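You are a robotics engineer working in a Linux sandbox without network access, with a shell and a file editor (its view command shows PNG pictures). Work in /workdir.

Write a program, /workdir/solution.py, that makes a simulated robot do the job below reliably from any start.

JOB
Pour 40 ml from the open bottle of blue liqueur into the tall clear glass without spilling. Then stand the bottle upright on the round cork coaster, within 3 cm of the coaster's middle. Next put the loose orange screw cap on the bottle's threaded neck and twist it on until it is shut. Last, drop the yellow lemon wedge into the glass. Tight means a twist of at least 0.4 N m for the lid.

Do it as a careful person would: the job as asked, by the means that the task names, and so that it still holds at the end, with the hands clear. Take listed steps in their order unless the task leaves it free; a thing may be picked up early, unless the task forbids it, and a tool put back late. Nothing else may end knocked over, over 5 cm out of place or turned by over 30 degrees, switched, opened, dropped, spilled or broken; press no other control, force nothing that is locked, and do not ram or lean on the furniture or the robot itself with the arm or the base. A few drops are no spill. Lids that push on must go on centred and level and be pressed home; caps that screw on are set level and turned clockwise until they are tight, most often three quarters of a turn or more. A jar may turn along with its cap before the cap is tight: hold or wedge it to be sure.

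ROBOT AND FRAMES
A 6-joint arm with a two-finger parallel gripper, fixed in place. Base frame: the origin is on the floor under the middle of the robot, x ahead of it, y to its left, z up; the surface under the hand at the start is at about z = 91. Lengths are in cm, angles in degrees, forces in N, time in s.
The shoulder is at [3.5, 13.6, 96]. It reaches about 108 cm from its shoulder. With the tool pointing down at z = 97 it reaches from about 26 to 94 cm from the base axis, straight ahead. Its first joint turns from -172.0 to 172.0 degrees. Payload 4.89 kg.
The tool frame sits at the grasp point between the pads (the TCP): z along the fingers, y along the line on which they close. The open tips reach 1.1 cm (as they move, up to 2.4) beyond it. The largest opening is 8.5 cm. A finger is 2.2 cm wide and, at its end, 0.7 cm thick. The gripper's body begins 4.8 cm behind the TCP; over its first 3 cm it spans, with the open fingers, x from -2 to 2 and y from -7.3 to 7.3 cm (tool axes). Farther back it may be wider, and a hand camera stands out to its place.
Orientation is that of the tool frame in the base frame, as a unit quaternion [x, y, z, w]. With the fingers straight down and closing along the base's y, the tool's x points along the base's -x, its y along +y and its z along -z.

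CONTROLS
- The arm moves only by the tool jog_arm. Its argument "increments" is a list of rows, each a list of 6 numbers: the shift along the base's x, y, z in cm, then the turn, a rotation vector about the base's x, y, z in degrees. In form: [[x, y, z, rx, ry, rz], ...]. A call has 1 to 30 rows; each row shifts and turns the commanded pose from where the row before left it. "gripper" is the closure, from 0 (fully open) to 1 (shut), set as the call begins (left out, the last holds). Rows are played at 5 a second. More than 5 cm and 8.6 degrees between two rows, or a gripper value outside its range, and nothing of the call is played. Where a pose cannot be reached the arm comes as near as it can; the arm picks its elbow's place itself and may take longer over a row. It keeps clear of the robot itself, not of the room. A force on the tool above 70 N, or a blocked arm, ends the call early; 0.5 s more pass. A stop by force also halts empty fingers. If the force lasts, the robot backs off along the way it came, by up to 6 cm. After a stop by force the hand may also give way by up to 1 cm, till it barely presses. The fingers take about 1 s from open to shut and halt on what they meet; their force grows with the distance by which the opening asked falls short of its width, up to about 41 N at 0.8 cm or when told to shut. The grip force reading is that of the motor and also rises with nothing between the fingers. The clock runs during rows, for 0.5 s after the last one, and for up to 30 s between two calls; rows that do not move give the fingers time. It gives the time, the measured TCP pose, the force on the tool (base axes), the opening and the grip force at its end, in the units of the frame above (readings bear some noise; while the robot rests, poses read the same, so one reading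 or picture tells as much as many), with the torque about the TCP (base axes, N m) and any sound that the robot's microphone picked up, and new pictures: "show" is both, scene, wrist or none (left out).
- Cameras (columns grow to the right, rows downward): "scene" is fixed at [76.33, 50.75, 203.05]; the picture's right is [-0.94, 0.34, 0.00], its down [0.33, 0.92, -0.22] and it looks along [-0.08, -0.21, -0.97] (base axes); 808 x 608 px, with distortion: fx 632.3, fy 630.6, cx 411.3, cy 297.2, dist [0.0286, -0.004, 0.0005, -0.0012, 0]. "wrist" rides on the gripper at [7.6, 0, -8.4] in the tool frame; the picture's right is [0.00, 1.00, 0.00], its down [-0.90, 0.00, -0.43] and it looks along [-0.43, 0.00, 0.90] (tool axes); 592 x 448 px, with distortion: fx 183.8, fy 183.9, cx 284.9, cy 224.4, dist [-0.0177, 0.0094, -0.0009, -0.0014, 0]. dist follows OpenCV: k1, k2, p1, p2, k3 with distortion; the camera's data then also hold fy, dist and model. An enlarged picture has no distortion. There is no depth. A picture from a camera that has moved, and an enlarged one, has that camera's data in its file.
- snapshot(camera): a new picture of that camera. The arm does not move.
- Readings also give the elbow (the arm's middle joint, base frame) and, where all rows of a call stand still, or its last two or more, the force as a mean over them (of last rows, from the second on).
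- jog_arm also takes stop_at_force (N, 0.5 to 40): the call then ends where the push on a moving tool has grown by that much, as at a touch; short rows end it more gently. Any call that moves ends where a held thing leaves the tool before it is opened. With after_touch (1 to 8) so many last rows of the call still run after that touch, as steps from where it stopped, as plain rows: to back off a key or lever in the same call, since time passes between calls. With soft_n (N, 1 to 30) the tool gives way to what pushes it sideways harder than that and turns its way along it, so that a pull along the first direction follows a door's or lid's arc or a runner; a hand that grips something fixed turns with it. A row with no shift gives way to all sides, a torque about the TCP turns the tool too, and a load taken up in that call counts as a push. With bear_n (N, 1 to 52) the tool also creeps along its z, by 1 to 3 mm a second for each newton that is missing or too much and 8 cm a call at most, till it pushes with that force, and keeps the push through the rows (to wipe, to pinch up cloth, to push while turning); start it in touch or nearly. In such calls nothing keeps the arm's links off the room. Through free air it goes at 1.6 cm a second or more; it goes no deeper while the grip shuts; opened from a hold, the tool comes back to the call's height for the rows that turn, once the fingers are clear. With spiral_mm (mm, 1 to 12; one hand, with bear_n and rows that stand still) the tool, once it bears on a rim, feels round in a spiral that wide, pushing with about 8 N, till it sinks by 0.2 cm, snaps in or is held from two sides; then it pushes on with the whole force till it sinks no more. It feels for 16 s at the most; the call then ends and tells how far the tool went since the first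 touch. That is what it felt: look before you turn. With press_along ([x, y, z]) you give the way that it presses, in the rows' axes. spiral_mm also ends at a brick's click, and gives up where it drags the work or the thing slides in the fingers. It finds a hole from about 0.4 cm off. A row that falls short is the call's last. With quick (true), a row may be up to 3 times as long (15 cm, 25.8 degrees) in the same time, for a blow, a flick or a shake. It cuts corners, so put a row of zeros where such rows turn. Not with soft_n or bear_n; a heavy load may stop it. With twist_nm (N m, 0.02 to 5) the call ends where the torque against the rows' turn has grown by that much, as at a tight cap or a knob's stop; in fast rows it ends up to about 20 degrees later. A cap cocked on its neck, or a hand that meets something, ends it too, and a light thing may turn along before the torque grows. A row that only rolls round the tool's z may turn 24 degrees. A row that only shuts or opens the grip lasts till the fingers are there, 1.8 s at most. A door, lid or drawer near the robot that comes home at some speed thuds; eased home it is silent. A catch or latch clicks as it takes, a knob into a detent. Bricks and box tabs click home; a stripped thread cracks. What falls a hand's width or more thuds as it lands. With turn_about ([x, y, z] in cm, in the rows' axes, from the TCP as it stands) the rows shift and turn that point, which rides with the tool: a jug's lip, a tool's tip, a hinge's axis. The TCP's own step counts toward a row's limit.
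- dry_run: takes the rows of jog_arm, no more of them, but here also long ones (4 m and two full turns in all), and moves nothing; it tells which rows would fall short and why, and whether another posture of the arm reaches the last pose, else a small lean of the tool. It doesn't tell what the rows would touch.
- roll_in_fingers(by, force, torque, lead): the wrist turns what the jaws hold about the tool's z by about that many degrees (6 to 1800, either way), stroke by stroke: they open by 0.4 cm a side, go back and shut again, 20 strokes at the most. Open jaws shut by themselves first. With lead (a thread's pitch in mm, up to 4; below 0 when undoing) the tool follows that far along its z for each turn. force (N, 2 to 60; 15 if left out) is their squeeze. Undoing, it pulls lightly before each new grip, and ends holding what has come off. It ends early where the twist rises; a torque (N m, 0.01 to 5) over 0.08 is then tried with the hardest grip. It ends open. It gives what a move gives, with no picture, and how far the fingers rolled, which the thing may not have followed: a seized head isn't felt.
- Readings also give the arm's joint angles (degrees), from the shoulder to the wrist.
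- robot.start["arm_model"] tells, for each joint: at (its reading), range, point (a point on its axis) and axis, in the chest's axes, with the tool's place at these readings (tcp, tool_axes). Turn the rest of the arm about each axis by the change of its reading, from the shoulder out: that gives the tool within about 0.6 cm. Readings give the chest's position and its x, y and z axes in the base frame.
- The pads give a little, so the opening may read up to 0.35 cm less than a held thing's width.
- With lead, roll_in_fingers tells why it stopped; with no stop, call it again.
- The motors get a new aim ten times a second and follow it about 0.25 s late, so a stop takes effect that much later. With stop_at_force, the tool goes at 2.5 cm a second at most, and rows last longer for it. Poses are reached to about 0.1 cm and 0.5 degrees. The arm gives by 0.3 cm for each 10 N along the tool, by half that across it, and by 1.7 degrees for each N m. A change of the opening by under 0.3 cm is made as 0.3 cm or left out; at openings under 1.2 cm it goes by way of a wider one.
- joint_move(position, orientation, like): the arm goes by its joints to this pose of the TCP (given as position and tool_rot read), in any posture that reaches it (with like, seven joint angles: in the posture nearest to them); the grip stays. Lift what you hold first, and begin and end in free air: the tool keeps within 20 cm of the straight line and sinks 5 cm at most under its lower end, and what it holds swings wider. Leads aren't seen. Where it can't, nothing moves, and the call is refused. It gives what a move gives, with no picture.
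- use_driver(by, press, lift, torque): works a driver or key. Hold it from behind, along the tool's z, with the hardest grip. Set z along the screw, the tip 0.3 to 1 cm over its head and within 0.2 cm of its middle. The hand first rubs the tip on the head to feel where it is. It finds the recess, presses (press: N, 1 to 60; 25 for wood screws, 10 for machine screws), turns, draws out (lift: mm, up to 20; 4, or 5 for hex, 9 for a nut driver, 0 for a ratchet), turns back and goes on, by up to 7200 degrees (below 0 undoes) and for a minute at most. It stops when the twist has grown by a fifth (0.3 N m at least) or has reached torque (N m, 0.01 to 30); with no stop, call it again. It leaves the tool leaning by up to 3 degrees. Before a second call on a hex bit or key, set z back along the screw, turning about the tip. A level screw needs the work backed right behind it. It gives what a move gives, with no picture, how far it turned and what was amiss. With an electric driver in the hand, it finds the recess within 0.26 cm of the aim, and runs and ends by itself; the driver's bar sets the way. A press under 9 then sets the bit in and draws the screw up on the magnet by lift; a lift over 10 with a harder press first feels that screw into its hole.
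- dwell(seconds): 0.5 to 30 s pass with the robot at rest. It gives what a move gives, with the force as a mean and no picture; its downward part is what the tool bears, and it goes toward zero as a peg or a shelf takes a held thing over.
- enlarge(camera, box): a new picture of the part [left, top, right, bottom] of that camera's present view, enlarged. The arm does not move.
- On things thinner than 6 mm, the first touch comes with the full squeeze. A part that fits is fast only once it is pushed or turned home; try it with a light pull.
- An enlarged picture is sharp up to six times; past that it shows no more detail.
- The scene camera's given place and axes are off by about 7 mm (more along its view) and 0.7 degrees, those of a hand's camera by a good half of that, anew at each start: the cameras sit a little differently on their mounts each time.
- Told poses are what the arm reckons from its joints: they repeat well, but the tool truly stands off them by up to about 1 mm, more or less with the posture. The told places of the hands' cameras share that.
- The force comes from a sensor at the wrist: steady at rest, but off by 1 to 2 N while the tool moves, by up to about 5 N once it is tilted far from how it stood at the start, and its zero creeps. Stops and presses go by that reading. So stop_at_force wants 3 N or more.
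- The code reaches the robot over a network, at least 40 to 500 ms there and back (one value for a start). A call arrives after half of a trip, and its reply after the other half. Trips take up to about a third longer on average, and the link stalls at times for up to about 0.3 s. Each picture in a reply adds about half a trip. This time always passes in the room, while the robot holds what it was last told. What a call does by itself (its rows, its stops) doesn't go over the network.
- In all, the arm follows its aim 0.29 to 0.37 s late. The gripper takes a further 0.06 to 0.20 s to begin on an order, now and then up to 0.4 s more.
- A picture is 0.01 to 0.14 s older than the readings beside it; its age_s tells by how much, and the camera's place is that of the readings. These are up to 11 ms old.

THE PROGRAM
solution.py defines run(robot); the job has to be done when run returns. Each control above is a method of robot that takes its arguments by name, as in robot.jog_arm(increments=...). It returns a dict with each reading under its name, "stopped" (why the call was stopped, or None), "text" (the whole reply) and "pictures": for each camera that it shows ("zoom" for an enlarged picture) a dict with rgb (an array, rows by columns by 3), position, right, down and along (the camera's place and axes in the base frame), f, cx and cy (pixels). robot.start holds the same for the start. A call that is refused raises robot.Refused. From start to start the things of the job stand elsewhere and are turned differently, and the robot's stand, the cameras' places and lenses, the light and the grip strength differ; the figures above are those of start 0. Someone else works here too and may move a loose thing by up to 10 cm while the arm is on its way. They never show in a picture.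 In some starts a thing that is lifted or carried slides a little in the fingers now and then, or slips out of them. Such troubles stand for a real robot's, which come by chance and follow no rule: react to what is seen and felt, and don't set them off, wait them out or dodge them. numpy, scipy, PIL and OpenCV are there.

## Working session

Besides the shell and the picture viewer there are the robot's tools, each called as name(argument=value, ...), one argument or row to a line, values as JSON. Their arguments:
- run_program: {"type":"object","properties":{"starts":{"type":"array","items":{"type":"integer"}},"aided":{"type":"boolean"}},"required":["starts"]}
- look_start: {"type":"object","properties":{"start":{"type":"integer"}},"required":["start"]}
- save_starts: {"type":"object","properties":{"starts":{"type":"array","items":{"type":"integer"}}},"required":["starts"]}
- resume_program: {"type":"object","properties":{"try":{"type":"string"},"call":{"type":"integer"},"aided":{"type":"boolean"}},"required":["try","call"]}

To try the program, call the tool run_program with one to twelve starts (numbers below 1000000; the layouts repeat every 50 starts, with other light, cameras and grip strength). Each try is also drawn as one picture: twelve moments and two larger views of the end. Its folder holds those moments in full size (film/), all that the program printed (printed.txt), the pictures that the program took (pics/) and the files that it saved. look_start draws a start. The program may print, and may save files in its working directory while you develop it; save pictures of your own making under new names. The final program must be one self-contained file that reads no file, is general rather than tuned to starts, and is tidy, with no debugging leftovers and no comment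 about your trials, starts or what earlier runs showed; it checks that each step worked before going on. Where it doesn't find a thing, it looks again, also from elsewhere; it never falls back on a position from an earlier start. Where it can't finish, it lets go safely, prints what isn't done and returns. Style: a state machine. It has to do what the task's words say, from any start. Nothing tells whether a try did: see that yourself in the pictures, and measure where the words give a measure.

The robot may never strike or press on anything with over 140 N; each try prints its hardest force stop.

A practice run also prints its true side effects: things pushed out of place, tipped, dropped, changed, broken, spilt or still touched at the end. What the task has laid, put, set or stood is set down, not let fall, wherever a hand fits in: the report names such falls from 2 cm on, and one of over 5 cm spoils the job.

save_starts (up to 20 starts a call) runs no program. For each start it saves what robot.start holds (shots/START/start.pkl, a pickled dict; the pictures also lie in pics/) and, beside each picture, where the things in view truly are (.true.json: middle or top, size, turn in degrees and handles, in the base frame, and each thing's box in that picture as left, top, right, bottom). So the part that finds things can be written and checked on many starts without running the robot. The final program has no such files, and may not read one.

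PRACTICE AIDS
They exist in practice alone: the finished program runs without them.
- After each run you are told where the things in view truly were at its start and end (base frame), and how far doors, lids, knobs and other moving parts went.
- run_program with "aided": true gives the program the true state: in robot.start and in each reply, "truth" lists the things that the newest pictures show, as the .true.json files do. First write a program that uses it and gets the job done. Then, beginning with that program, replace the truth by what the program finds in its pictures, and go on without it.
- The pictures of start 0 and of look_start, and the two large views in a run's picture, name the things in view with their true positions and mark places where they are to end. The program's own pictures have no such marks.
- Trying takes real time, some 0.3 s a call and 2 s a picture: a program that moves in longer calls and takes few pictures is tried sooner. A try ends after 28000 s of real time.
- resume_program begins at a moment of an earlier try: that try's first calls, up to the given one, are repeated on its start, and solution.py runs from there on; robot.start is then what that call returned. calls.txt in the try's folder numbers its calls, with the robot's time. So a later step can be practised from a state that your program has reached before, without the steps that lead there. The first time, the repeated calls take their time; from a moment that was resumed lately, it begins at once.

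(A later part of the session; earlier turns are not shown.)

```bash
cd /workdir; ls; ls dev dev/src; wc -l dev/src/*; cat dev/build.sh; cat dev/src/a_head.py dev/src/b_room.py
```

```text
dev
pics
runs
shots
solution.py
start0
dev:
__pycache__
build.sh
core.py
g1.py
g2.py
g3.py
l.sh
lib.py
low.pkl
m.jpg
mont.py
o.jpg
sheet.py
sheet0.jpg
sheet1.jpg
sheet2.jpg
sheet3.jpg
sheet4.jpg
src
t1.py
t10.py
t2.py
t3.py
t4.py
t4.txt
t5.py
t6.py
t7.py
t8.py
t9.py
tab.py
vis.py
vv.py
wrap.py

dev/src:
a_head.py
b_room.py
c_vision.py
d_robot.py
e_job.py
  147 dev/src/a_head.py
  360 dev/src/b_room.py
  248 dev/src/c_vision.py
  130 dev/src/d_robot.py
  478 dev/src/e_job.py
 1363 total
cd /workdir/dev/src && cat [a-z]_*.py > ../core.py
"""Pour a measure of liqueur, stand and cap the bottle, and garnish the glass.

The fixed camera finds the things and notices when they are moved. The hand camera, calibrated on
the coaster, gives the places that the fingers go to, and the level in the glass. Lengths are in cm,
angles in degrees, forces in N, torques in N m and volumes in ml.
"""
import itertools

import cv2
import numpy as np
from numpy.linalg import norm
from scipy.ndimage import maximum_filter1d
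from scipy.optimize import least_squares
from scipy.spatial.transform import Rotation, Slerp

# The job.
MEASURE = 40.0
TIGHT = 0.4

# The things.
COUNTER = 91.0
COASTER_RADIUS, COASTER_HEIGHT = 5.0, 0.6
BOTTLE_RADIUS, BOTTLE_HEIGHT = 3.7, 29.8
MOUTH_RADIUS = 1.27
COLLAR_RADIUS, COLLAR_FOOT, COLLAR_TOP = 1.73, 27.15, 27.5
CAP_RADIUS, CAP_HEIGHT = 1.75, 2.4
CAPPED_HEIGHT = 30.1
RIM_RADIUS, GLASS_HEIGHT = 3.05, 15.0
BORE_RADIUS, GLASS_FLOOR, MENISCUS = 2.85, 1.2, 0.08
WEDGE_LENGTH, WEDGE_WIDTH, WEDGE_HEIGHT = 4.8, 2.1, 1.8

# The liqueur runs at FLOW * (degrees past the tilt that brings it to the lip) ** 1.5 ml a second.
FLOW, ML_PER_DEGREE = 4.2, 45.0

# The arm and its hand.
BASE = np.array([6.0, 0.0, 96.0])
UPPER_ARM, FOREARM, WRIST_SIDE, WRIST_OUT, HAND = 42.5, 39.2, 13.4, 10.0, 24.2
JOINT_RANGE = np.array([[-167, -92, 4, -63, -166, -172], [167, 109, 161, 270, 166, 172]])
OPEN, FINGER_TIP, FINGER_HALF_WIDTH, PALM = 8.5, 2.35, 1.1, 4.8
OVERHAND, SIDEWAYS = 1, -1  # the two postures of the wrist: the sign of the fifth joint
BOTTLE_GRIPS = (12.0, 0), (16.3, 0), (16.3, 12), (16.3, 22)  # height above the foot, pitch of the fingers

X, Y, UP = np.eye(3)
STILL = [0.0] * 6


class Trouble(Exception):
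    """A step could not be carried through."""


# ---------------------------------------------------------------- geometry

def turn(axis, degrees):
    return Rotation.from_rotvec(np.asarray(axis) * degrees, degrees=True).as_matrix()


def turn_between(first, second):
    """Rotation vector that takes the first axes to the second."""
    return Rotation.from_matrix(second @ np.swapaxes(first, -1, -2)).as_rotvec(degrees=True)


def heading(azimuth):
    return turn(UP, azimuth) @ X


def azimuth_of(vector):
    return np.degrees(np.arctan2(vector[1], vector[0]))


def at(spot, height):
    """The point that high above the counter at a spot."""
    return np.array([spot[0], spot[1], COUNTER + height])


def downward(azimuth, lean=0.0):
    """Fingers down with the camera towards the azimuth; a lean swings the fingers that way."""
    return turn(UP, azimuth) @ turn(Y, -lean) @ np.diag([1.0, -1.0, -1.0])


def level(azimuth):
    """Fingers level and pointing along the azimuth, with the camera on top."""
    return downward(azimuth, 90)


def skeleton(joints):
    """Tool place, tool axes and the points along the arm, for one or many sets of joint angles."""
    swing, shoulder, bend, pitch, yaw, roll = np.radians(np.moveaxis(joints, -1, 0))[..., None]
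    ahead = np.cos(swing) * X + np.sin(swing) * Y
    left = np.cross(UP, ahead)

    def tilted(angle):
        return np.sin(angle) * ahead + np.cos(angle) * UP

    elbow = BASE + UPPER_ARM * tilted(shoulder)
    first = elbow + FOREARM * tilted(shoulder + bend)
    second = first + WRIST_SIDE * left
    back, out = tilted(shoulder + bend - pitch), tilted(shoulder + bend - pitch + np.pi / 2)
    third = second + WRIST_OUT * out
    z, across = np.cos(yaw) * left - np.sin(yaw) * back, np.sin(yaw) * left + np.cos(yaw) * back
    x = np.sin(roll) * across - np.cos(roll) * out
    points = BASE + WRIST_SIDE * left, elbow + WRIST_SIDE * left, elbow, first, second, third
    return third + HAND * z, np.stack([x, np.cross(z, x), z], -1), np.stack(points, -2)


def joints_for(place, axes, posture):
    """Joint angles that reach a pose with the elbow up, or None."""
    wrist = place - HAND * axes[:, 2] - BASE
    if norm(wrist[:2]) < WRIST_SIDE + 3:
        return None
    swing = azimuth_of(wrist) - np.degrees(np.arcsin(WRIST_SIDE / norm(wrist[:2])))
    plane = turn(UP, swing)
    wrist, z = wrist @ plane, axes[:, 2] @ plane
    tilt = np.arctan2(-posture * z[0], -posture * z[2])
    out, up = wrist[0] - WRIST_OUT * np.cos(tilt), wrist[2] + WRIST_OUT * np.sin(tilt)
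    stretch = (out ** 2 + up ** 2 - UPPER_ARM ** 2 - FOREARM ** 2) / (2 * UPPER_ARM * FOREARM)
    if abs(stretch) > 1:
        return None
    bend = np.arccos(stretch)
    shoulder = np.arctan2(out, up) - np.arctan2(FOREARM * np.sin(bend), UPPER_ARM + FOREARM * stretch)
    yaw = posture * np.arccos(np.clip(z[1], -1, 1))
    joints = np.r_[swing, np.degrees([shoulder, bend, shoulder + bend - tilt, yaw]), 0.0]
    joints[3] = (joints[3] + 76) % 360 - 76
    joints[5] = azimuth_of(axes[:, 0] @ skeleton(joints)[1])
    return joints if (joints > JOINT_RANGE[0]).all() and (joints < JOINT_RANGE[1]).all() else None


def raised(joints, height, pull):
    """The same turn of the wrist, with the tool at least that high and drawn in by `pull`."""
    place, _, points = skeleton(joints)
    out, _, up = (points[3] - BASE) @ turn(UP, joints[0])
    reach = UPPER_ARM + FOREARM - 1.5
    up = min(up + max(height - place[2], 0), reach - 10)
    out = min(max(out - pull, min(out, 30)), np.sqrt(reach ** 2 - up ** 2))
    stretch = (out ** 2 + up ** 2 - UPPER_ARM ** 2 - FOREARM ** 2) / (2 * UPPER_ARM * FOREARM)
    bend = np.arccos(np.clip(stretch, -1, 1))
    shoulder = np.arctan2(out, up) - np.arctan2(FOREARM * np.sin(bend), UPPER_ARM + FOREARM * stretch)
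    shoulder, bend = np.degrees([shoulder, bend])
    pitch = joints[3] + shoulder + bend - joints[1] - joints[2]
    return np.array([joints[0], shoulder, bend, pitch, joints[4], joints[5]])


def between(corners, step):
    """Joint angles along straight legs through the corners, at most `step` apart."""
    legs = [np.linspace(a, b, int(abs(b - a).max() / step) + 2)[1:] for a, b in zip(corners, corners[1:])]
    return np.vstack([corners[0], *legs])


# ---------------------------------------------------------------- room and planning

def hand_balls(gap, load):
    """Balls (x, y, z, radius) in the tool frame round the hand, with those of the load that it holds."""
    half, tip = gap / 2, np.interp(gap, [3.4, 5, 7.3, OPEN], [FINGER_TIP, 2.15, 1.55, 1.1])
    finger = [(half + 0.3, tip - 1.1, 1.1), (half + 0.6, -1.3, 1.4), (half + 1.2, -3.6, 1.9),
              (4.2 + 0.3 * half, -6.3, 2.1), (3.8, -9.0, 2.6)]
    balls = [(0, side * y, z, radius) for y, z, radius in finger for side in (-1, 1)]
    balls += [(0, 0, -7.6, 2.7), (0, 0, -11.5, 4.3), (0, 0, -15.5, 4.5), (0, 0, -20, 4.8), (8.2, 0, -10, 3.3)]
    return np.array([*balls, *load])


def arm_balls():
    """Balls round the arm: the shares of the skeleton's points in their centres, and their radii."""
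    shares, radii = [], []
    for link, count, radius in ((0, 5, 6.5), (2, 6, 5.5), (3, 2, 6.0), (4, 2, 6.0)):
        for share in np.linspace(0, 1, count + 1)[1 if link != 2 else 0:]:
            shares.append(np.eye(6)[link] * (1 - share) + np.eye(6)[link + 1] * share)
            radii.append(radius)
    return np.array(shares), np.array(radii)


ARM_SHARES, ARM_RADII = arm_balls()
BIG_LINKS = 10  # the first so many balls lie where the hand could swing into its own arm
SMALL_LOAD = ((-1, 0, 1.2, 1.3), (1, 0, 1.2, 1.3))

POSTS = {  # upright cylinders (radius, height) round each thing
    "bottle": [(BOTTLE_RADIUS, 20.5), (2.7, 22.5), (1.9, 31.0)],
    "glass": [(3.2, GLASS_HEIGHT)],
    "coaster": [(COASTER_RADIUS, COASTER_HEIGHT)],
    "cap": [(CAP_RADIUS, CAP_HEIGHT)],
    "lemon": [(WEDGE_LENGTH / 2, WEDGE_HEIGHT)],
    "lime": [(WEDGE_LENGTH / 2, WEDGE_HEIGHT)],
}


class Room:
    """Where the things stand, and which moves keep clear of them.

    Walls run along the counter's edges, so the rectangle in those directions round everything that
    has stood in the room is free of them. Moves are chosen to stay inside it.
    """

    def __init__(self, eye):
        self.eye = eye
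        self.spots = {}
        self.edges = np.eye(2)
        self.filled = [(*BASE[:2], 25.0)]

    def put(self, name, spot):
        self.spots[name] = np.array(spot[:2], float)
        self.filled.append((*spot[:2], POSTS[name][0][0] + 1.5))

    def balls(self, joints, gap, load):
        place, axes, points = skeleton(np.atleast_2d(joints))
        hand = hand_balls(gap, load)
        centres = place[:, None] + hand[:, :3] @ np.swapaxes(axes, 1, 2)
        return np.concatenate([ARM_SHARES @ points, centres], 1), np.r_[ARM_RADII, hand[:, 3]]

    def note_arm(self, joints, gap):
        centres, radii = self.balls(joints, gap, ())
        self.filled += [(x, y, radius) for (x, y, _), radius in zip(centres[0], radii)]

    def clearance(self, joints, gap, load=(), handled=()):
        """For each set of joint angles: the least gap to a thing, and the reach past the free rectangle."""
        centres, radii = self.balls(joints, gap, load)
        posts = np.array([(*BASE[:2], 8.0, 12.0)] + [(*spot, *post) for name, spot in self.spots.items()
                                                     if name not in handled for post in POSTS[name]])
        beside = norm(centres[:, :, None, :2] - posts[:, :2], axis=-1) - posts[:, 2]
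        above = centres[:, :, None, 2] - COUNTER - posts[:, 3]
        gaps = np.where((beside > 0) & (above > 0), np.hypot(beside, above), np.maximum(beside, above))
        gaps[:, :BIG_LINKS, 0] = np.inf
        gaps = np.minimum(gaps.min(-1), centres[..., 2] - COUNTER) - radii
        own = norm(centres[:, len(ARM_RADII):, None] - centres[:, None, :BIG_LINKS], axis=-1)
        own -= radii[len(ARM_RADII):, None] + radii[:BIG_LINKS]

        filled = np.array(self.filled)
        inside, ours = filled[:, :2] @ self.edges, centres[..., :2] @ self.edges
        low, high = (inside - filled[:, 2:]).min(0), (inside + filled[:, 2:]).max(0)
        past = np.maximum(low - ours, ours - high).max(-1) + radii
        return np.minimum(gaps.min(1), own.min((1, 2))), past.max(1).clip(0)

    def hidden(self, joints, gap, load, point, radius):
        """How deeply the arm stands in the fixed camera's view of a disc."""
        centres, radii = self.balls(joints, gap, load)
        sight = (self.eye - point) / norm(self.eye - point)
        along = np.maximum((centres - point) @ sight, 0)
        return max(0.0, (radii + radius - norm(centres - point - along[..., None] * sight, axis=-1)).max())

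    def cost(self, poses, posture, gap, load=(), handled=(), margin=2.5):
        """How awkward a run of poses is: infinite if one is out of reach or touches something."""
        joints = []
        for pose in poses:
            joints.append(joints_for(*pose, posture))
            if joints[-1] is None:
                return np.inf
        joints = np.array(joints)
        gaps, past = self.clearance(joints, gap, load, handled)
        if gaps.min() < -0.3 or abs(np.diff(joints, axis=0)).max(initial=0) > 100:
            return np.inf
        wrist_in_line = np.maximum(abs(abs(joints[:, 4]) - 90) - 55, 0).max()
        stretched = np.maximum(abs(joints[:, 2] - 85) - 62, 0).max()
        return 3 * np.maximum(margin - gaps, 0).mean() ** 2 + 2 * past.max() + 0.4 * wrist_in_line + 0.3 * stretched

    def aside(self, joints, gap, load, point, radius):
        """Joint angles, not far from these, that leave the fixed camera's view of a disc free."""
        def options():
            for swing, height, pull in itertools.product(range(-60, 61, 10), (40, 50), (0, 15, 30, 45)):
                goal = raised(joints + swing * np.eye(6)[0], COUNTER + height, pull)
                if (goal > JOINT_RANGE[0]).all() and (goal < JOINT_RANGE[1]).all():
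                    gaps, past = self.clearance(goal, gap, load)
                    yield 5 * max(4 - gaps[0], 0) + 2 * past[0] + self.hidden(goal, gap, load, point, radius) \
                        + norm(goal - joints) / 40, goal
        return cheapest(options(), "no place to stand aside")

    def route(self, start, goal, gap, load=()):
        """Corners of a path in joint space that keeps clear of everything."""
        margin = np.minimum(self.clearance(np.array([start, goal]), gap, load)[0] - 0.2, 3.5)
        ends = skeleton(np.array([start, goal]))[0]
        paths = [[start, goal]]
        for height, pull in itertools.product(COUNTER + np.array([8, 16, 24, 32, 38, 46, 54]), (0, 12, 25)):
            up, over = raised(start, height, pull), raised(goal, height, pull)
            straight_up, straight_down = raised(start, height, 0), raised(goal, height, 0)
            paths += [[start, up, goal], [start, over, goal], [start, up, over, goal]]
            for middle in ((up + over) / 2, np.r_[up[:3], over[3] + sum(up[1:3] - over[1:3]), over[4:]],
                           np.r_[over[:3], up[3] + sum(over[1:3] - up[1:3]), up[4:]]):
                paths.append([start, straight_up, middle, straight_down, goal])

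        def cost(path):
            joints = between(path, 2.5)
            if (joints < JOINT_RANGE[0] - 3).any() or (joints > JOINT_RANGE[1] + 3).any():
                return np.inf
            gaps, past = self.clearance(joints, gap, load)
            place = skeleton(joints)[0]
            wanted = np.minimum(margin + 0.25 * norm(place[:, None] - ends, axis=-1), 3.5).min(1)
            if (gaps < np.minimum(wanted, 1.0) - 0.5).any():
                return np.inf
            return norm(np.diff(place, axis=0), axis=1).sum() / 10 + len(joints) / 20 \
                + 8 * np.maximum(wanted - gaps, 0).max() + 2 * past.max()

        return cheapest(((cost(path), path) for path in paths), "no clear way for the arm")


def cheapest(options, trouble):
    cost, choice = min(options, key=lambda option: option[0], default=(np.inf, None))
    if not np.isfinite(cost):
        raise Trouble(trouble)
    return choice


def azimuths(spot, widest=80, step=8):
    """Directions for a level hand at a spot, with a small cost for turning away from the robot's own."""
    return [(abs(off) / 60, azimuth_of(spot - BASE[:2]) + off) for off in range(-widest, widest + 1, step)]


def plan_overview(room, spot):
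    """A pose from which the hand camera looks down on a part of the counter."""
    def options():
        outward = azimuth_of(spot - BASE[:2])
        for height, lean in itertools.product((26, 38), (0, 20, 40)):
            axes = downward(outward + 180, -lean)
            pose = at(spot, height) - height * np.tan(np.radians(lean + 10)) * heading(outward), axes
            yield room.cost([pose], OVERHAND, OPEN, margin=6) + lean / 10 + height / 10, pose
    return cheapest(options(), "no place to look from")


def plan_calibration(room):
    """Two heights over the coaster, and at each two turns of the hand half a circle apart."""
    def options():
        spot = room.spots["coaster"]
        inward = np.r_[BASE[:2] - spot, 0] / norm(BASE[:2] - spot)
        for azimuth, (low, high), shift in itertools.product(
                azimuth_of(inward) + np.arange(-15, 166, 30), ((7, 21), (11, 24), (18, 33)), range(0, 360, 60)):
            aside = heading(shift)
            places = at(spot, high) + 6 * aside + 0.2 * high * inward, at(spot, low) + 0.2 * low * (aside + inward)
            poses = [(place, downward(azimuth - roll)) for roll in range(0, 181, 30) for place in places]
            yield room.cost(poses, OVERHAND, OPEN, margin=5) + low / 3, (places, azimuth)
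    return cheapest(options(), "no room to look at the coaster")


class Grip:
    """How the hand holds the bottle: so high above its foot, with the fingers pitched down so far.

    The bottle's own axes have their origin at the grip, x towards the mouth and y the same as the tool's.
    """

    def __init__(self, height, pitch):
        self.height, self.pitch = height, pitch

    def tool(self, axes):
        """The tool's axes for the given axes of the bottle."""
        return axes @ turn(Y, -self.pitch)

    def load(self):
        balls = [(x, 0, 0, 3.9) for x in (3.9, 7, 10, 13, 16, 18.5)] + [(x, 0, 0, 1.8) for x in (24, 26.2, 28.4)]
        balls += [(1, y, z, 1.2) for y, z in ((2.8, 0), (-2.8, 0), (0, 2.8), (0, -2.8))]
        return [(*turn(Y, self.pitch) @ (x - self.height, y, z), radius) for x, y, z, radius in balls]

    def pose(self, spot, azimuth, base, short=0.0):
        """The hand at a bottle whose foot is `base` above the counter, or so far short of it."""
        return at(spot, base + self.height) - short * heading(azimuth), self.tool(level(azimuth))

    def approach(self, spot, azimuth, base):
        """The poses from which the hand camera sees the collar, short of the bottle, and round it."""
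        return [self.pose(spot, azimuth, base + 29 - self.height, 7.5), self.pose(spot, azimuth, base, 7.5),
                self.pose(spot, azimuth, base)]


def plan_hold(room, spot, base, grips):
    """The grip and the azimuth for the hand round a bottle at a spot; the first grips are preferred."""
    def options():
        for (rank, grip), (extra, azimuth) in itertools.product(enumerate(grips), azimuths(spot)):
            lifted = [grip.pose(spot, azimuth, base + rise) for rise in (3, 6)]
            yield extra + 2.5 * rank + room.cost(grip.approach(spot, azimuth, base), SIDEWAYS, OPEN, (), ["bottle"]) \
                + room.cost(lifted, SIDEWAYS, 7.3, grip.load(), ["bottle"]), (grip, azimuth)
    return cheapest(options(), "no way to have the hand round the bottle")


class Pour:
    """Poses that tip the held bottle sideways over the glass; it begins to run at about the tilt `flowing`."""

    BACK = 16.0

    def __init__(self, glass, grip, azimuth, side, flowing):
        self.glass, self.grip, self.azimuth, self.side, self.flowing = glass, grip, azimuth, side, flowing

    def axes(self, tilt):
        return level(self.azimuth) @ turn(UP, self.side * tilt)

    def pose(self, tilt, back=0.0):
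        """The pose at a tilt, drawn so far back from the glass."""
        lip = (BOTTLE_HEIGHT - self.grip.height) * X + self.side * MOUTH_RADIUS * Y
        target = at(self.glass, GLASS_HEIGHT + 2.0) - 0.6 * self.side * level(self.azimuth)[:, 1]
        place = target - self.axes(max(tilt, self.flowing)) @ lip - back * heading(self.azimuth)
        lowest = self.grip.height * np.cos(np.radians(tilt)) + BOTTLE_RADIUS * np.sin(np.radians(tilt))
        place[2] = max(place[2], COUNTER + lowest + 4.0)
        return place, self.grip.tool(self.axes(tilt))

    def ready(self, back=0.0):
        """Tipped, but well short of running. Drawn back by BACK, the hand camera sees the level."""
        return self.pose(self.flowing - 22, back)


def plan_pour(room, grip, flowing):
    def options():
        glass = room.spots["glass"]
        for (extra, azimuth), side in itertools.product(azimuths(glass, 96), (1, -1)):
            pour = Pour(glass, grip, azimuth, side, flowing)
            poses = [pour.pose(0, Pour.BACK), pour.pose(30, Pour.BACK), pour.ready(Pour.BACK),
                     pour.ready(Pour.BACK / 2), pour.ready(), pour.pose(flowing + 5)]
            cost = room.cost(poses, SIDEWAYS, 7.3, grip.load(), ["glass"])
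            if np.isfinite(cost):
                joints = joints_for(*poses[4], SIDEWAYS)
                yield extra + cost + room.hidden(joints, 7.3, (), at(glass, GLASS_HEIGHT + 2), 4.0), pour
    return cheapest(options(), "no way to tip the bottle over the glass")


def outflow(past, seconds):
    """The volume that runs out of the bottle in that time when it is tilted so far past the lip."""
    past = np.maximum(past, 1e-6)
    return ML_PER_DEGREE * (past - (past ** -0.5 + FLOW * seconds / (2 * ML_PER_DEGREE)) ** -2)


def palm_pose(spot, azimuth, above=0.0):
    """The open hand with its palm on the cap of the bottle that stands on the coaster."""
    return at(spot, COASTER_HEIGHT + CAPPED_HEIGHT - PALM + above), downward(azimuth)


def plan_palm(room):
    """The azimuth that leaves most room to turn clockwise, and the hand's joint angles clear above the cap."""
    def options():
        spot = room.spots["bottle"]
        across = heading(azimuth_of(spot - BASE[:2]) - 90)
        for azimuth, lean in itertools.product(range(0, 360, 10), (0, 10, 20, 30)):
            place, axes = palm_pose(spot, azimuth, 7.5)
            low = joints_for(*palm_pose(spot, azimuth, 0.6), OVERHAND)
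            high = joints_for(place, turn(across, lean) @ axes, OVERHAND)
            if low is not None and high is not None and high[2] > 12 and abs(high[5] - low[5]) < 30:
                yield low[5] + 3 * lean, (azimuth, high)
    return cheapest(options(), "the palm does not reach the cap")


def plan_stand(room):
    """The coaster's middle, or as little nearer to the robot as lets the palm reach the cap."""
    middle = room.spots["coaster"]
    inward = (BASE[:2] - middle) / norm(BASE[:2] - middle)
    for shift in np.arange(0, 2.5, 0.2):
        spot = middle + shift * inward
        joints = joints_for(*palm_pose(spot, azimuth_of(inward), 0.5), OVERHAND)
        if joints is not None and joints[2] > 14:
            break
    return spot


def plan_screwing(room, lean):
    """For fingers that lean so on the cap: the cost, the azimuth to begin at and how far one stroke turns."""
    spot = room.spots["bottle"]
    grip = at(spot, COASTER_HEIGHT + BOTTLE_HEIGHT + 1.0)
    options = [(np.inf, 0, 0)]
    for azimuth in azimuth_of(BASE[:2] - spot) + np.arange(-40, 181, 10):
        cost = room.cost([(grip + 3.5 * UP, downward(azimuth, lean))], OVERHAND, 3.5, SMALL_LOAD, ["bottle"])
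        stroke = 0
        while stroke < 320 and np.isfinite(cost):
            poses = [(grip, downward(azimuth - angle, lean)) for angle in (stroke, stroke + 20)]
            if room.cost(poses, OVERHAND, 5.0, (), ["bottle"]) > cost + 12:
                break
            stroke += 20
        if stroke >= 60:
            options.append((cost + abs(lean) / 2 + (320 - stroke) / 25, azimuth, stroke))
    return min(options)


def pinch_poses(spot, axes, gap, floor):
    """A pose from which the hand camera sees a low thing, and the pinch with the pads' lowest corner at `floor`."""
    corner = FINGER_TIP * -axes[2, 2] + FINGER_HALF_WIDTH * abs(axes[2, 0]) + (gap / 2 + 0.7) * abs(axes[2, 1])
    place = at(spot, 0) - (FINGER_TIP - 0.9) * axes[:, 2]
    place[2] = COUNTER + floor + corner
    return [(place + 2.5 * UP - 3.5 * axes[:, 2], axes), (place, axes)]


def plan_cap_grip(room):
    """The posture, azimuth and lean of a grip on the cap with which it can also be screwed on."""
    def options():
        spot = room.spots["cap"]
        for lean in (0, -10, 10, -20, 20, -30, 30):
            screwing = plan_screwing(room, lean)[0]
            for off, posture in itertools.product(range(-160, 161, 20), (OVERHAND, SIDEWAYS)):
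                azimuth = azimuth_of(BASE[:2] - spot) + off
                poses = pinch_poses(spot, downward(azimuth, lean), 5.5, 0.5)
                yield screwing + room.cost(poses, posture, 5.5, (), ["cap"]) + abs(off) / 200 - posture, \
                    (posture, azimuth, lean)
    return cheapest(options(), "no way to take the cap")


def plan_lemon_grip(room, lengthwise):
    """The posture, axes and opening for the wedge: across it if that can be reached, else from tip to tip."""
    def options():
        for posture, skew, back, lean, bank in itertools.product(
                (OVERHAND, SIDEWAYS), (0, -12, 12, 90), (0, 180), (0, -15, 15, -30, 30, -42, 42, -54, 54),
                (0, -8, 8, -16, 16)):
            axes, gap = downward(lengthwise + back + skew, lean) @ turn(X, bank), 7.0 if skew == 90 else 4.5
            poses = pinch_poses(room.spots["lemon"], axes, gap, 0.2)
            yield room.cost(poses, posture, gap, (), ["lemon"]) + abs(skew) / 3 + abs(lean) / 8 + abs(bank) / 2 \
                - posture, (posture, axes, gap)
    return cheapest(options(), "no way to take the lemon wedge")


def plan_drop(room, middle, lengthwise):
    """A pose that holds the wedge over the glass, end down if it can; the wedge is given in the tool frame."""
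    def options():
        glass = room.spots["glass"]
        for posture, off, lean in itertools.product((OVERHAND, SIDEWAYS), range(-170, 181, 15), range(-80, 81, 10)):
            axes = downward(azimuth_of(glass - BASE[:2]) + off, lean)
            slope = np.degrees(np.arcsin(min(abs(axes[2] @ lengthwise), 1)))
            place = at(glass, GLASS_HEIGHT + 1.8 + slope / 90) - axes @ middle
            yield room.cost([(place, axes), (place + 5 * UP, axes)], posture, 4.5, SMALL_LOAD) \
                + max(70 - slope, 0) / 5 + abs(lean) / 40 - posture, (posture, place, axes)
    return cheapest(options(), "no way to hold the wedge over the glass")
```

```bash
cd /workdir; cat dev/src/c_vision.py
```

```text
# ---------------------------------------------------------------- pictures

LOW = 0.9  # height at which coaster, cap and wedges are looked for


class View:
    """A picture with its camera; `mount` (shift, turn) corrects the camera's told pose."""

    def __init__(self, picture, mount):
        self.rgb = picture["rgb"].astype(np.float32)
        self.told_place = np.array(picture["position"], float)
        self.told_axes = np.column_stack([picture[axis] for axis in ("right", "down", "along")])
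        self.focal = np.array([picture["f"], picture.get("fy") or picture["f"]])
        self.middle = np.array([picture["cx"], picture["cy"]])
        self.size = np.array(self.rgb.shape[1::-1])
        self.lens = np.zeros(5) if picture.get("dist") is None else np.array(picture["dist"], float)
        self.place, self.axes = self.mounted(mount)

    def mounted(self, mount):
        return self.told_place + self.told_axes @ mount[:3], self.told_axes @ turn(mount[3:], 1)

    def rays(self, points):
        """The points in the camera's own axes."""
        return (np.asarray(points, float) - self.place) @ self.axes

    def landing(self, rays, heights, mount):
        """Where rays would meet their heights if the camera were mounted otherwise."""
        place, axes = self.mounted(mount)
        rays = rays @ axes.T
        return place[:2] + rays[..., :2] * ((heights - place[2]) / rays[..., 2])[..., None]

    def pixels(self, points):
        rays = self.rays(points)
        x, y = np.moveaxis(rays[..., :2] / np.maximum(rays[..., 2:], 0.01), -1, 0).clip(-2, 2)
        k1, k2, p1, p2, k3 = self.lens
        r2 = x * x + y * y
        gain = 1 + r2 * (k1 + r2 * (k2 + r2 * k3))
        return self.middle + self.focal * np.stack([x * gain + 2 * p1 * x * y + p2 * (r2 + 2 * x * x),
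                                                    y * gain + 2 * p2 * x * y + p1 * (r2 + 2 * y * y)], -1)

    def shows(self, points):
        pixels = self.pixels(points)
        return ((pixels >= 0) & (pixels <= self.size - 1)).all(-1)

    def colours(self, grid):
        """The picture resampled at a grid of points in space."""
        pixels = self.pixels(grid).astype(np.float32)
        pitch = np.median(norm(np.diff(pixels, axis=1), axis=-1))
        source = blur(self.rgb, min(0.45 * pitch, 6)) if pitch > 1.5 else self.rgb
        return cv2.remap(source, pixels, None, cv2.INTER_LINEAR, borderMode=cv2.BORDER_REPLICATE)


def level_grid(spot, half, step, height):
    span = np.arange(-half, half + step / 2, step)
    x, y = np.meshgrid(spot[0] + span, spot[1] + span)
    return np.dstack([x, y, np.full_like(x, COUNTER + height)])


def blur(image, sigma):
    return cv2.GaussianBlur(image, (0, 0), sigma)


def lightness(colours):
    return np.log(colours.mean(-1) + 15)


def tints(colours):
    """Red against blue, and green against red, each as a share of the brightness."""
    red, green, blue = np.moveaxis(colours, -1, 0)
    total = red + green + blue + 40
    return (red - blue) / total, (green - red) / total


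def shifted(image, right, down):
    move = np.float32([[1, 0, right], [0, 1, down]])
    return cv2.warpAffine(image, move, image.shape[::-1], flags=cv2.INTER_LINEAR | cv2.WARP_INVERSE_MAP,
                          borderMode=cv2.BORDER_REPLICATE)


def ring_score(image, radius, width, full, count):
    """For each pixel, how much of the circle round it is a thin ridge `full` high (0 to 1)."""
    score = np.zeros_like(image)
    for angle in np.arange(count) * 2 * np.pi / count:
        c, s = np.cos(angle), np.sin(angle)
        ridge = image - np.maximum(shifted(image, width * c, width * s), shifted(image, -width * c, -width * s))
        score += shifted(np.clip(ridge / full, 0, 1), radius * c, radius * s)
    return score / count


def summit(grid, score, least):
    """The middle of the highest peak of a score, or None if it is too low."""
    top = grid[np.unravel_index(score.argmax(), score.shape)]
    weights = np.maximum(score - 0.8 * score.max(), 0) * (norm(grid - top, axis=-1) < 0.6)
    return np.tensordot(weights, grid[..., :2], 2) / weights.sum() if score.max() >= least else None


def find_bottle(view, spot, half, base=0.0):
    """A dark mouth over an orange collar over blue liquid."""
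    step = 0.16 if half > 8 else 0.08
    grid = level_grid(spot, half, step, base + BOTTLE_HEIGHT)
    mouth = ring_score(-blur(lightness(view.colours(grid)), 0.06 / step), MOUTH_RADIUS / step, 0.4 / step, 0.1, 16)
    warm = tints(view.colours(grid - (BOTTLE_HEIGHT - COLLAR_TOP + 0.2) * UP))[0]
    collar = ring_score(blur(warm, 0.11 / step), 1.6 / step, 0.7 / step, 0.05, 16)
    warm = tints(view.colours(grid - 16 * UP))[0]
    blue = blur(np.clip((cv2.blur(warm, (int(20 / step),) * 2) - warm) / 0.05, 0, 1), 1.5 / step)
    return summit(grid, np.cbrt(mouth * collar * blue) * view.shows(grid), 0.5)


def find_glass(view, spot, half, empty=True):
    """A thin dark ring at the height of the rim; an empty glass is hardly darker than the counter."""
    step = 0.14 if half > 8 else 0.07
    grid = level_grid(spot, half, step, GLASS_HEIGHT)
    light = blur(lightness(view.colours(grid)), 0.09 / step)
    score = ring_score(-light, RIM_RADIUS / step, 0.45 / step, 0.06, 28) * view.shows(grid)
    if empty:
        shade = cv2.blur(light, (int(12 / step),) * 2) - blur(light, 1.2 / step)
        score *= np.clip(1.8 - shade / 0.15, 0, 1)
    return summit(grid, score, 0.55)


def find_low_things(view, spot, half, covered):
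    """Coaster, cap and wedges by colour and size: {name: (spot, azimuth of its length)}.

    What lies behind the upright cylinders (spot, radius, height) in `covered` is left out.
    """
    step = 0.2 if half > 8 else 0.08
    grid = level_grid(spot, half, step, LOW)
    warm, leaf = (tint - np.median(tint) for tint in tints(view.colours(grid)))
    yellow = blur(warm + leaf / 2, 0.12 / step) * view.shows(grid)
    rays = grid - view.place
    for axis, radius, height in covered:
        share = ((axis - view.place[:2]) * rays[..., :2]).sum(-1) / (rays[..., :2] ** 2 + 1e-6).sum(-1)
        top = max((COUNTER + height - view.place[2]) / rays[0, 0, 2], 0)
        nearest = view.place[:2] + share.clip(top, 1)[..., None] * rays[..., :2]
        yellow[norm(nearest - axis, axis=-1) < radius] = 0
    count, labels, stats, _ = cv2.connectedComponentsWithStats((yellow > 0.05).astype(np.uint8))
    found = {}
    for label in range(1, count):
        if stats[label, cv2.CC_STAT_AREA] * step ** 2 < 3:
            continue
        blob = labels == label
        strength = np.percentile(yellow[blob], 80)
        blob &= yellow > strength / 2
        points = grid[blob][:, :2]
        spreads, directions = np.linalg.eigh(np.cov(points.T))
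        width, length = 4 * np.sqrt(np.maximum(spreads, 0))
        hue = np.median(leaf[blob] / np.maximum(warm[blob], 0.01))
        misfits = {
            "coaster": [(width - 9.7) / 1.5, (length - 9.8) / 1.2, (hue + 0.45) / 0.25],
            "cap": [(width - 3.35) / 0.7, (length - 3.9) / 1.4, (hue + 0.45) / 0.25],
            "lemon": [(width - 2.1) / 0.9, (length - 4.3) / 0.9, (hue + 0.16) / 0.2],
            "lime": [(width - 2.2) / 1.0, (length - 4.3) / 1.0, (hue - 0.45) / 0.35],
        }
        name = min(misfits, key=lambda key: norm(misfits[key]))
        misfit = norm(misfits[name]) + max(0.09 - strength, 0) * 40
        rank = misfit + norm(points.mean(0) - spot) / half
        if misfit < 1.5 and rank < found.get(name, [np.inf])[0]:
            found[name] = rank, points.mean(0), azimuth_of(directions[:, 1])
    return {name: (spot, lengthwise) for name, (_, spot, lengthwise) in found.items()}


def counter_edges(view, spots):
    """The two directions of the counter's edges, from the straight lines round the things."""
    grid = level_grid(np.mean(spots, 0), 55, 0.3, 0)
    light = blur(lightness(view.colours(grid)), 1.0)
    slope = cv2.Scharr(light, cv2.CV_32F, 1, 0) + 1j * cv2.Scharr(light, cv2.CV_32F, 0, 1)
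    weights = np.minimum(abs(slope), 1.0) ** 2 * cv2.erode(view.shows(grid).astype(np.uint8), np.ones((9, 9)))
    angles = np.degrees(np.angle(slope)) % 90
    votes = np.bincount(np.round(angles).astype(int).ravel() % 90, weights.ravel(), 90)
    return turn(UP, np.argmax(sum(np.roll(votes, k) for k in range(-2, 3))))[:2, :2]


def outline(view, spot, radius, foot, top, reach):
    """Points on the outline of an upright orange cylinder, each at the height of the edge that forms it."""
    angles = np.radians(np.arange(0, 360, 4))
    outward = np.column_stack([np.cos(angles), np.sin(angles), 0 * angles])
    rim = at(spot, 0) + radius * outward
    facing = ((view.place - rim) * outward).sum(1) > 0
    rim[:, 2] += np.where(facing, foot, top)
    offsets = np.linspace(-reach, reach, 61)
    scans = rim[:, None] + offsets[:, None] * outward[:, None]
    colours = cv2.GaussianBlur(view.colours(scans), (0, 1), 1.2)
    warm = tints(colours)[0]
    drop = warm[:, :-6] - warm[:, 6:]
    rows = np.arange(len(angles))
    near = abs(np.arange(drop.shape[1]) - drop.argmax(1)[:, None]) <= 4
    weights = np.maximum(drop, 0) * near + 1e-9
    edge = (weights * offsets[3:-3]).sum(1) / weights.sum(1)
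    good = (drop[rows, drop.argmax(1)] > 0.035) & view.shows(scans).all(1)
    return (rim + edge[:, None] * outward)[good]


def fit_round(view, spot, radius, foot, top, reaches):
    """The axis of an upright orange cylinder near a spot and the points of its outline; None if it isn't there."""
    for reach in reaches:
        points = outline(view, spot, radius, foot, top, reach)
        if len(points) < 20:
            return None, points
        fit = least_squares(lambda centre: norm(points[:, :2] - centre, axis=1) - radius, spot, loss="cauchy",
                            f_scale=reach / 8)
        spot = fit.x
    return spot if (abs(fit.fun) < reach / 4).sum() >= 22 else None, points


def find_collar(view, middle, axes, shifts):
    """The one among the shifts that lays a ring, square to axes[:, 0], on the bottle's orange collar; or None."""
    warm = blur(tints(view.rgb)[0], 1.0)
    angles = np.radians(np.arange(0, 360, 10))
    ring = np.column_stack([0 * angles, np.cos(angles), np.sin(angles)]) @ axes.T
    points = middle + shifts.reshape(-1, 1, 3) + (COLLAR_RADIUS - 0.13) * ring
    width = int(0.8 * view.focal[0] / norm(middle - view.place)) | 1
    thin = cv2.morphologyEx(warm, cv2.MORPH_TOPHAT, cv2.getStructuringElement(cv2.MORPH_ELLIPSE, (width, width)))
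    score = cv2.remap(np.clip(thin / 0.15, 0, 1), view.pixels(points).astype(np.float32), None, cv2.INTER_LINEAR).mean(1)
    weights = np.maximum(score - 0.92 * score.max(), 0)
    return weights @ shifts.reshape(-1, 3) / weights.sum() if score.max() > 0.5 else None


def find_neck(view, spot, base):
    """The axis of the standing bottle, to a millimetre, from a close-up of its collar; or None."""
    shifts = level_grid((0, 0), 3.0, 0.1, -COUNTER)
    shift = find_collar(view, at(spot, base + (COLLAR_FOOT + COLLAR_TOP) / 2), level(0), shifts)
    if shift is None:
        return None
    return fit_round(view, spot + shift[:2], COLLAR_RADIUS, base + COLLAR_FOOT, base + COLLAR_TOP, (0.4, 0.3))[0]


def gauge(view, spot):
    """The volume in the glass, from the blue that begins at its floor and ends at the edges of the surface."""
    heights = np.arange(0.2, 5.6, 0.02)

    def rises(side):
        wall = np.array([heading(azimuth_of(side * (view.place[:2] - spot)) + off) for off in range(-35, 36)])
        logs = np.log(blur(view.colours(at(spot, 0) + BORE_RADIUS * wall + heights[:, None, None] * UP), 1.0) + 8)
        rise = np.pad(np.median(logs[8:] - logs[:-8], 1), ((4, 4), (0, 0)))
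        return rise[:, 2] - rise[:, 0], rise.mean(1)

    (blue, light), (far_blue, _) = rises(1), rises(-1)
    floor = np.clip(blue, 0, 0.12) * (abs(heights - GLASS_FLOOR) < 0.6)
    far = maximum_filter1d(np.clip(-far_blue, 0, 0.2), 9)
    surface = far + np.clip(-light, 0, 0.2)
    scores = (floor[:, None] + surface) * (heights > heights[:, None] + 0.1)
    low, high = np.unravel_index(scores.argmax(), scores.shape)
    dbg("gauge %.2f %.2f floor %.3f far %.3f light %.3f" % (heights[low], heights[high], floor[low], far[high], light[high]))
    if far[high] < 0.03:
        return 0.0
    return np.pi * BORE_RADIUS ** 2 * (heights[high] - heights[low] - MENISCUS)
```

```bash
cd /workdir; cat dev/src/d_robot.py
```

```text
# ---------------------------------------------------------------- arm and cameras

class Arm:
    """The robot's moves, and its newest readings."""

    def __init__(self, robot):
        self.robot = robot
        self.note(robot.start)

    def note(self, reply):
        self.time, self.stopped, self.gap = reply["time"], bool(reply["stopped"]), reply["finger_gap"]
        self.place = np.array(reply["position"], float)
        self.axes = Rotation.from_quat(reply["tool_rot"]).as_matrix()
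        self.joints = np.delete(np.array(reply["joint angles"], float), 2)
        self.force = np.array(reply.get("mean force", reply["ft_force"]), float)
        self.torque = np.array(reply["wrist_torque"], float)

    def jog(self, rows, **options):
        self.note(self.robot.jog_arm(increments=np.asarray(rows, float).tolist(), **options))

    def rest(self, seconds):
        self.note(self.robot.dwell(seconds=seconds))

    def open_to(self, gap):
        self.jog([STILL] * 3, gripper=float(1 - gap / OPEN))

    def glide(self, places, axes, speed, **options):
        """Pass through poses, easing in and out, at `speed` cm a row; an unasked stop is trouble."""
        places = np.vstack([self.place, places])
        turns = Rotation.from_matrix([self.axes, *axes])
        angles = np.degrees((turns[1:] * turns[:-1].inv()).magnitude())
        marks = np.r_[0, np.cumsum(np.maximum(norm(np.diff(places, axis=0), axis=1), angles / 1.75) / speed + 1e-6)]
        ends = np.linspace(0, marks[-1], int(marks[-1] / 26) + 2)
        for first, last in zip(ends, ends[1:]):
            count = int(last - first) + 4
            pace = np.minimum(np.minimum(np.arange(count) + 1, count - np.arange(count)), 4)
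            stops = np.minimum(first + (last - first) * np.cumsum(pace) / pace.sum(), marks[-1])
            way = np.column_stack([np.interp(stops, marks, column) for column in places.T])
            turning = np.array([self.axes, *Slerp(marks, turns)(stops).as_matrix()])
            self.jog(np.hstack([np.diff(way, axis=0, prepend=[self.place]), turn_between(turning[:-1], turning[1:])]),
                     **options)
            if self.stopped and options:
                return
            if self.stopped or norm(self.place - way[-1]) > 1.5:
                raise Trouble("the arm was held up")

    def line(self, place, axes=None, speed=3.0, **options):
        self.glide([place], [self.axes if axes is None else axes], speed, **options)

    def settle(self, place, axes):
        """Go straight to a pose and take out what is left of the miss."""
        self.line(place, axes)
        if norm(place - self.place) > 0.08 or norm(turn_between(self.axes, axes)) > 0.4:
            self.line(place, axes)

    def unload(self):
        """Take back what the arm has given under a push from below."""
        for _ in range(3):
            if self.force[2] > 4:
                self.jog([[0, 0, self.force[2] * 0.05 / 5, 0, 0, 0]] * 5)

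    def touch(self, shift, force, speed=0.4):
        """Move until something is touched; tells whether it was."""
        self.line(self.place + shift, speed=speed, stop_at_force=force)
        return self.stopped

    def follow(self, corners, speed):
        """Follow a path in joint space. Where the wrist changes its posture, the joints are driven directly."""
        path = between(corners, 2.0)
        while len(path):
            posture = np.sign(self.joints[4])
            across = np.flatnonzero(path[:, 4] * posture < 0)
            if not len(across):
                return self.glide(*skeleton(path)[:2], speed)
            plain = np.flatnonzero(abs(path[:, 4]) > 12)
            before, after = plain[plain < across[0]].max(initial=0), plain[plain >= across[0]].min(initial=len(path) - 1)
            self.glide(*skeleton(path[:before + 1])[:2], speed)
            place, axes, _ = skeleton(path[after])
            self.note(self.robot.joint_move(position=place.tolist(),
                                            orientation=Rotation.from_matrix(axes).as_quat().tolist(),
                                            like=np.insert(path[after], 2, 0).tolist()))
            if self.stopped or abs(self.joints - path[after]).max() > 10:
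                raise Trouble("the wrist did not change its posture")
            path = path[after + 1:]


class Camera:
    """One of the two cameras, with the correction of its mount."""

    def __init__(self, arm, name):
        self.arm, self.name, self.mount = arm, name, np.zeros(6)
        self.first = View(arm.robot.start["pictures"][name], self.mount)
        self.first_tool = arm.place, arm.axes

    def snapshot(self):
        return View(self.arm.robot.snapshot(camera=self.name)["pictures"][self.name], self.mount)

    def close_up(self, point, radius):
        """An enlarged picture round a point."""
        if self.name == "wrist":
            point = self.first_tool[0] + self.first_tool[1] @ ((point - self.arm.place) @ self.arm.axes)
        ball = self.first.pixels(point + radius * np.vstack([np.eye(3), -np.eye(3)]))
        size = self.first.size
        half = size * np.clip((np.ptp(ball, axis=0) / size).max() * 0.55, 1 / 12, 1 / 2)
        middle = np.clip(self.first.pixels(point), half, size - half)
        box = np.r_[middle - half, middle + half].round().tolist()
        return View(self.arm.robot.enlarge(camera=self.name, box=box)["pictures"]["zoom"], self.mount)


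def fit_hand_mount(sightings, spot):
    """The mount that brings the coaster's outlines, seen in pairs from opposite sides, onto one circle a pair."""
    def misses(values):
        mount, centres = values[:6], values[6:].reshape(-1, 2)
        errors = [mount / (0.3, 0.3, 0.7, 0.35, 0.35, 0.35), (centres[0] - centres[1]) / 0.05]
        for view, points, pair in sightings:
            landed = view.landing(view.rays(points), points[:, 2], mount)
            errors.append((norm(landed - centres[pair], axis=1) - COASTER_RADIUS) / 0.05)
        return np.concatenate(errors)

    fit = least_squares(misses, np.r_[np.zeros(6), spot, spot], loss="soft_l1")
    return fit.x[:6], fit.x[6:8], 0.05 * np.median(abs(fit.fun))


def fit_scene_mount(view, seen, true):
    """The least correction of the fixed camera's mount that puts a point where it truly is."""
    def misses(mount):
        return np.r_[mount / np.repeat([0.7, 0.7], 3), (view.landing(view.rays(seen), seen[2], mount) - true) / 0.05]
    return least_squares(misses, np.zeros(6)).x
```

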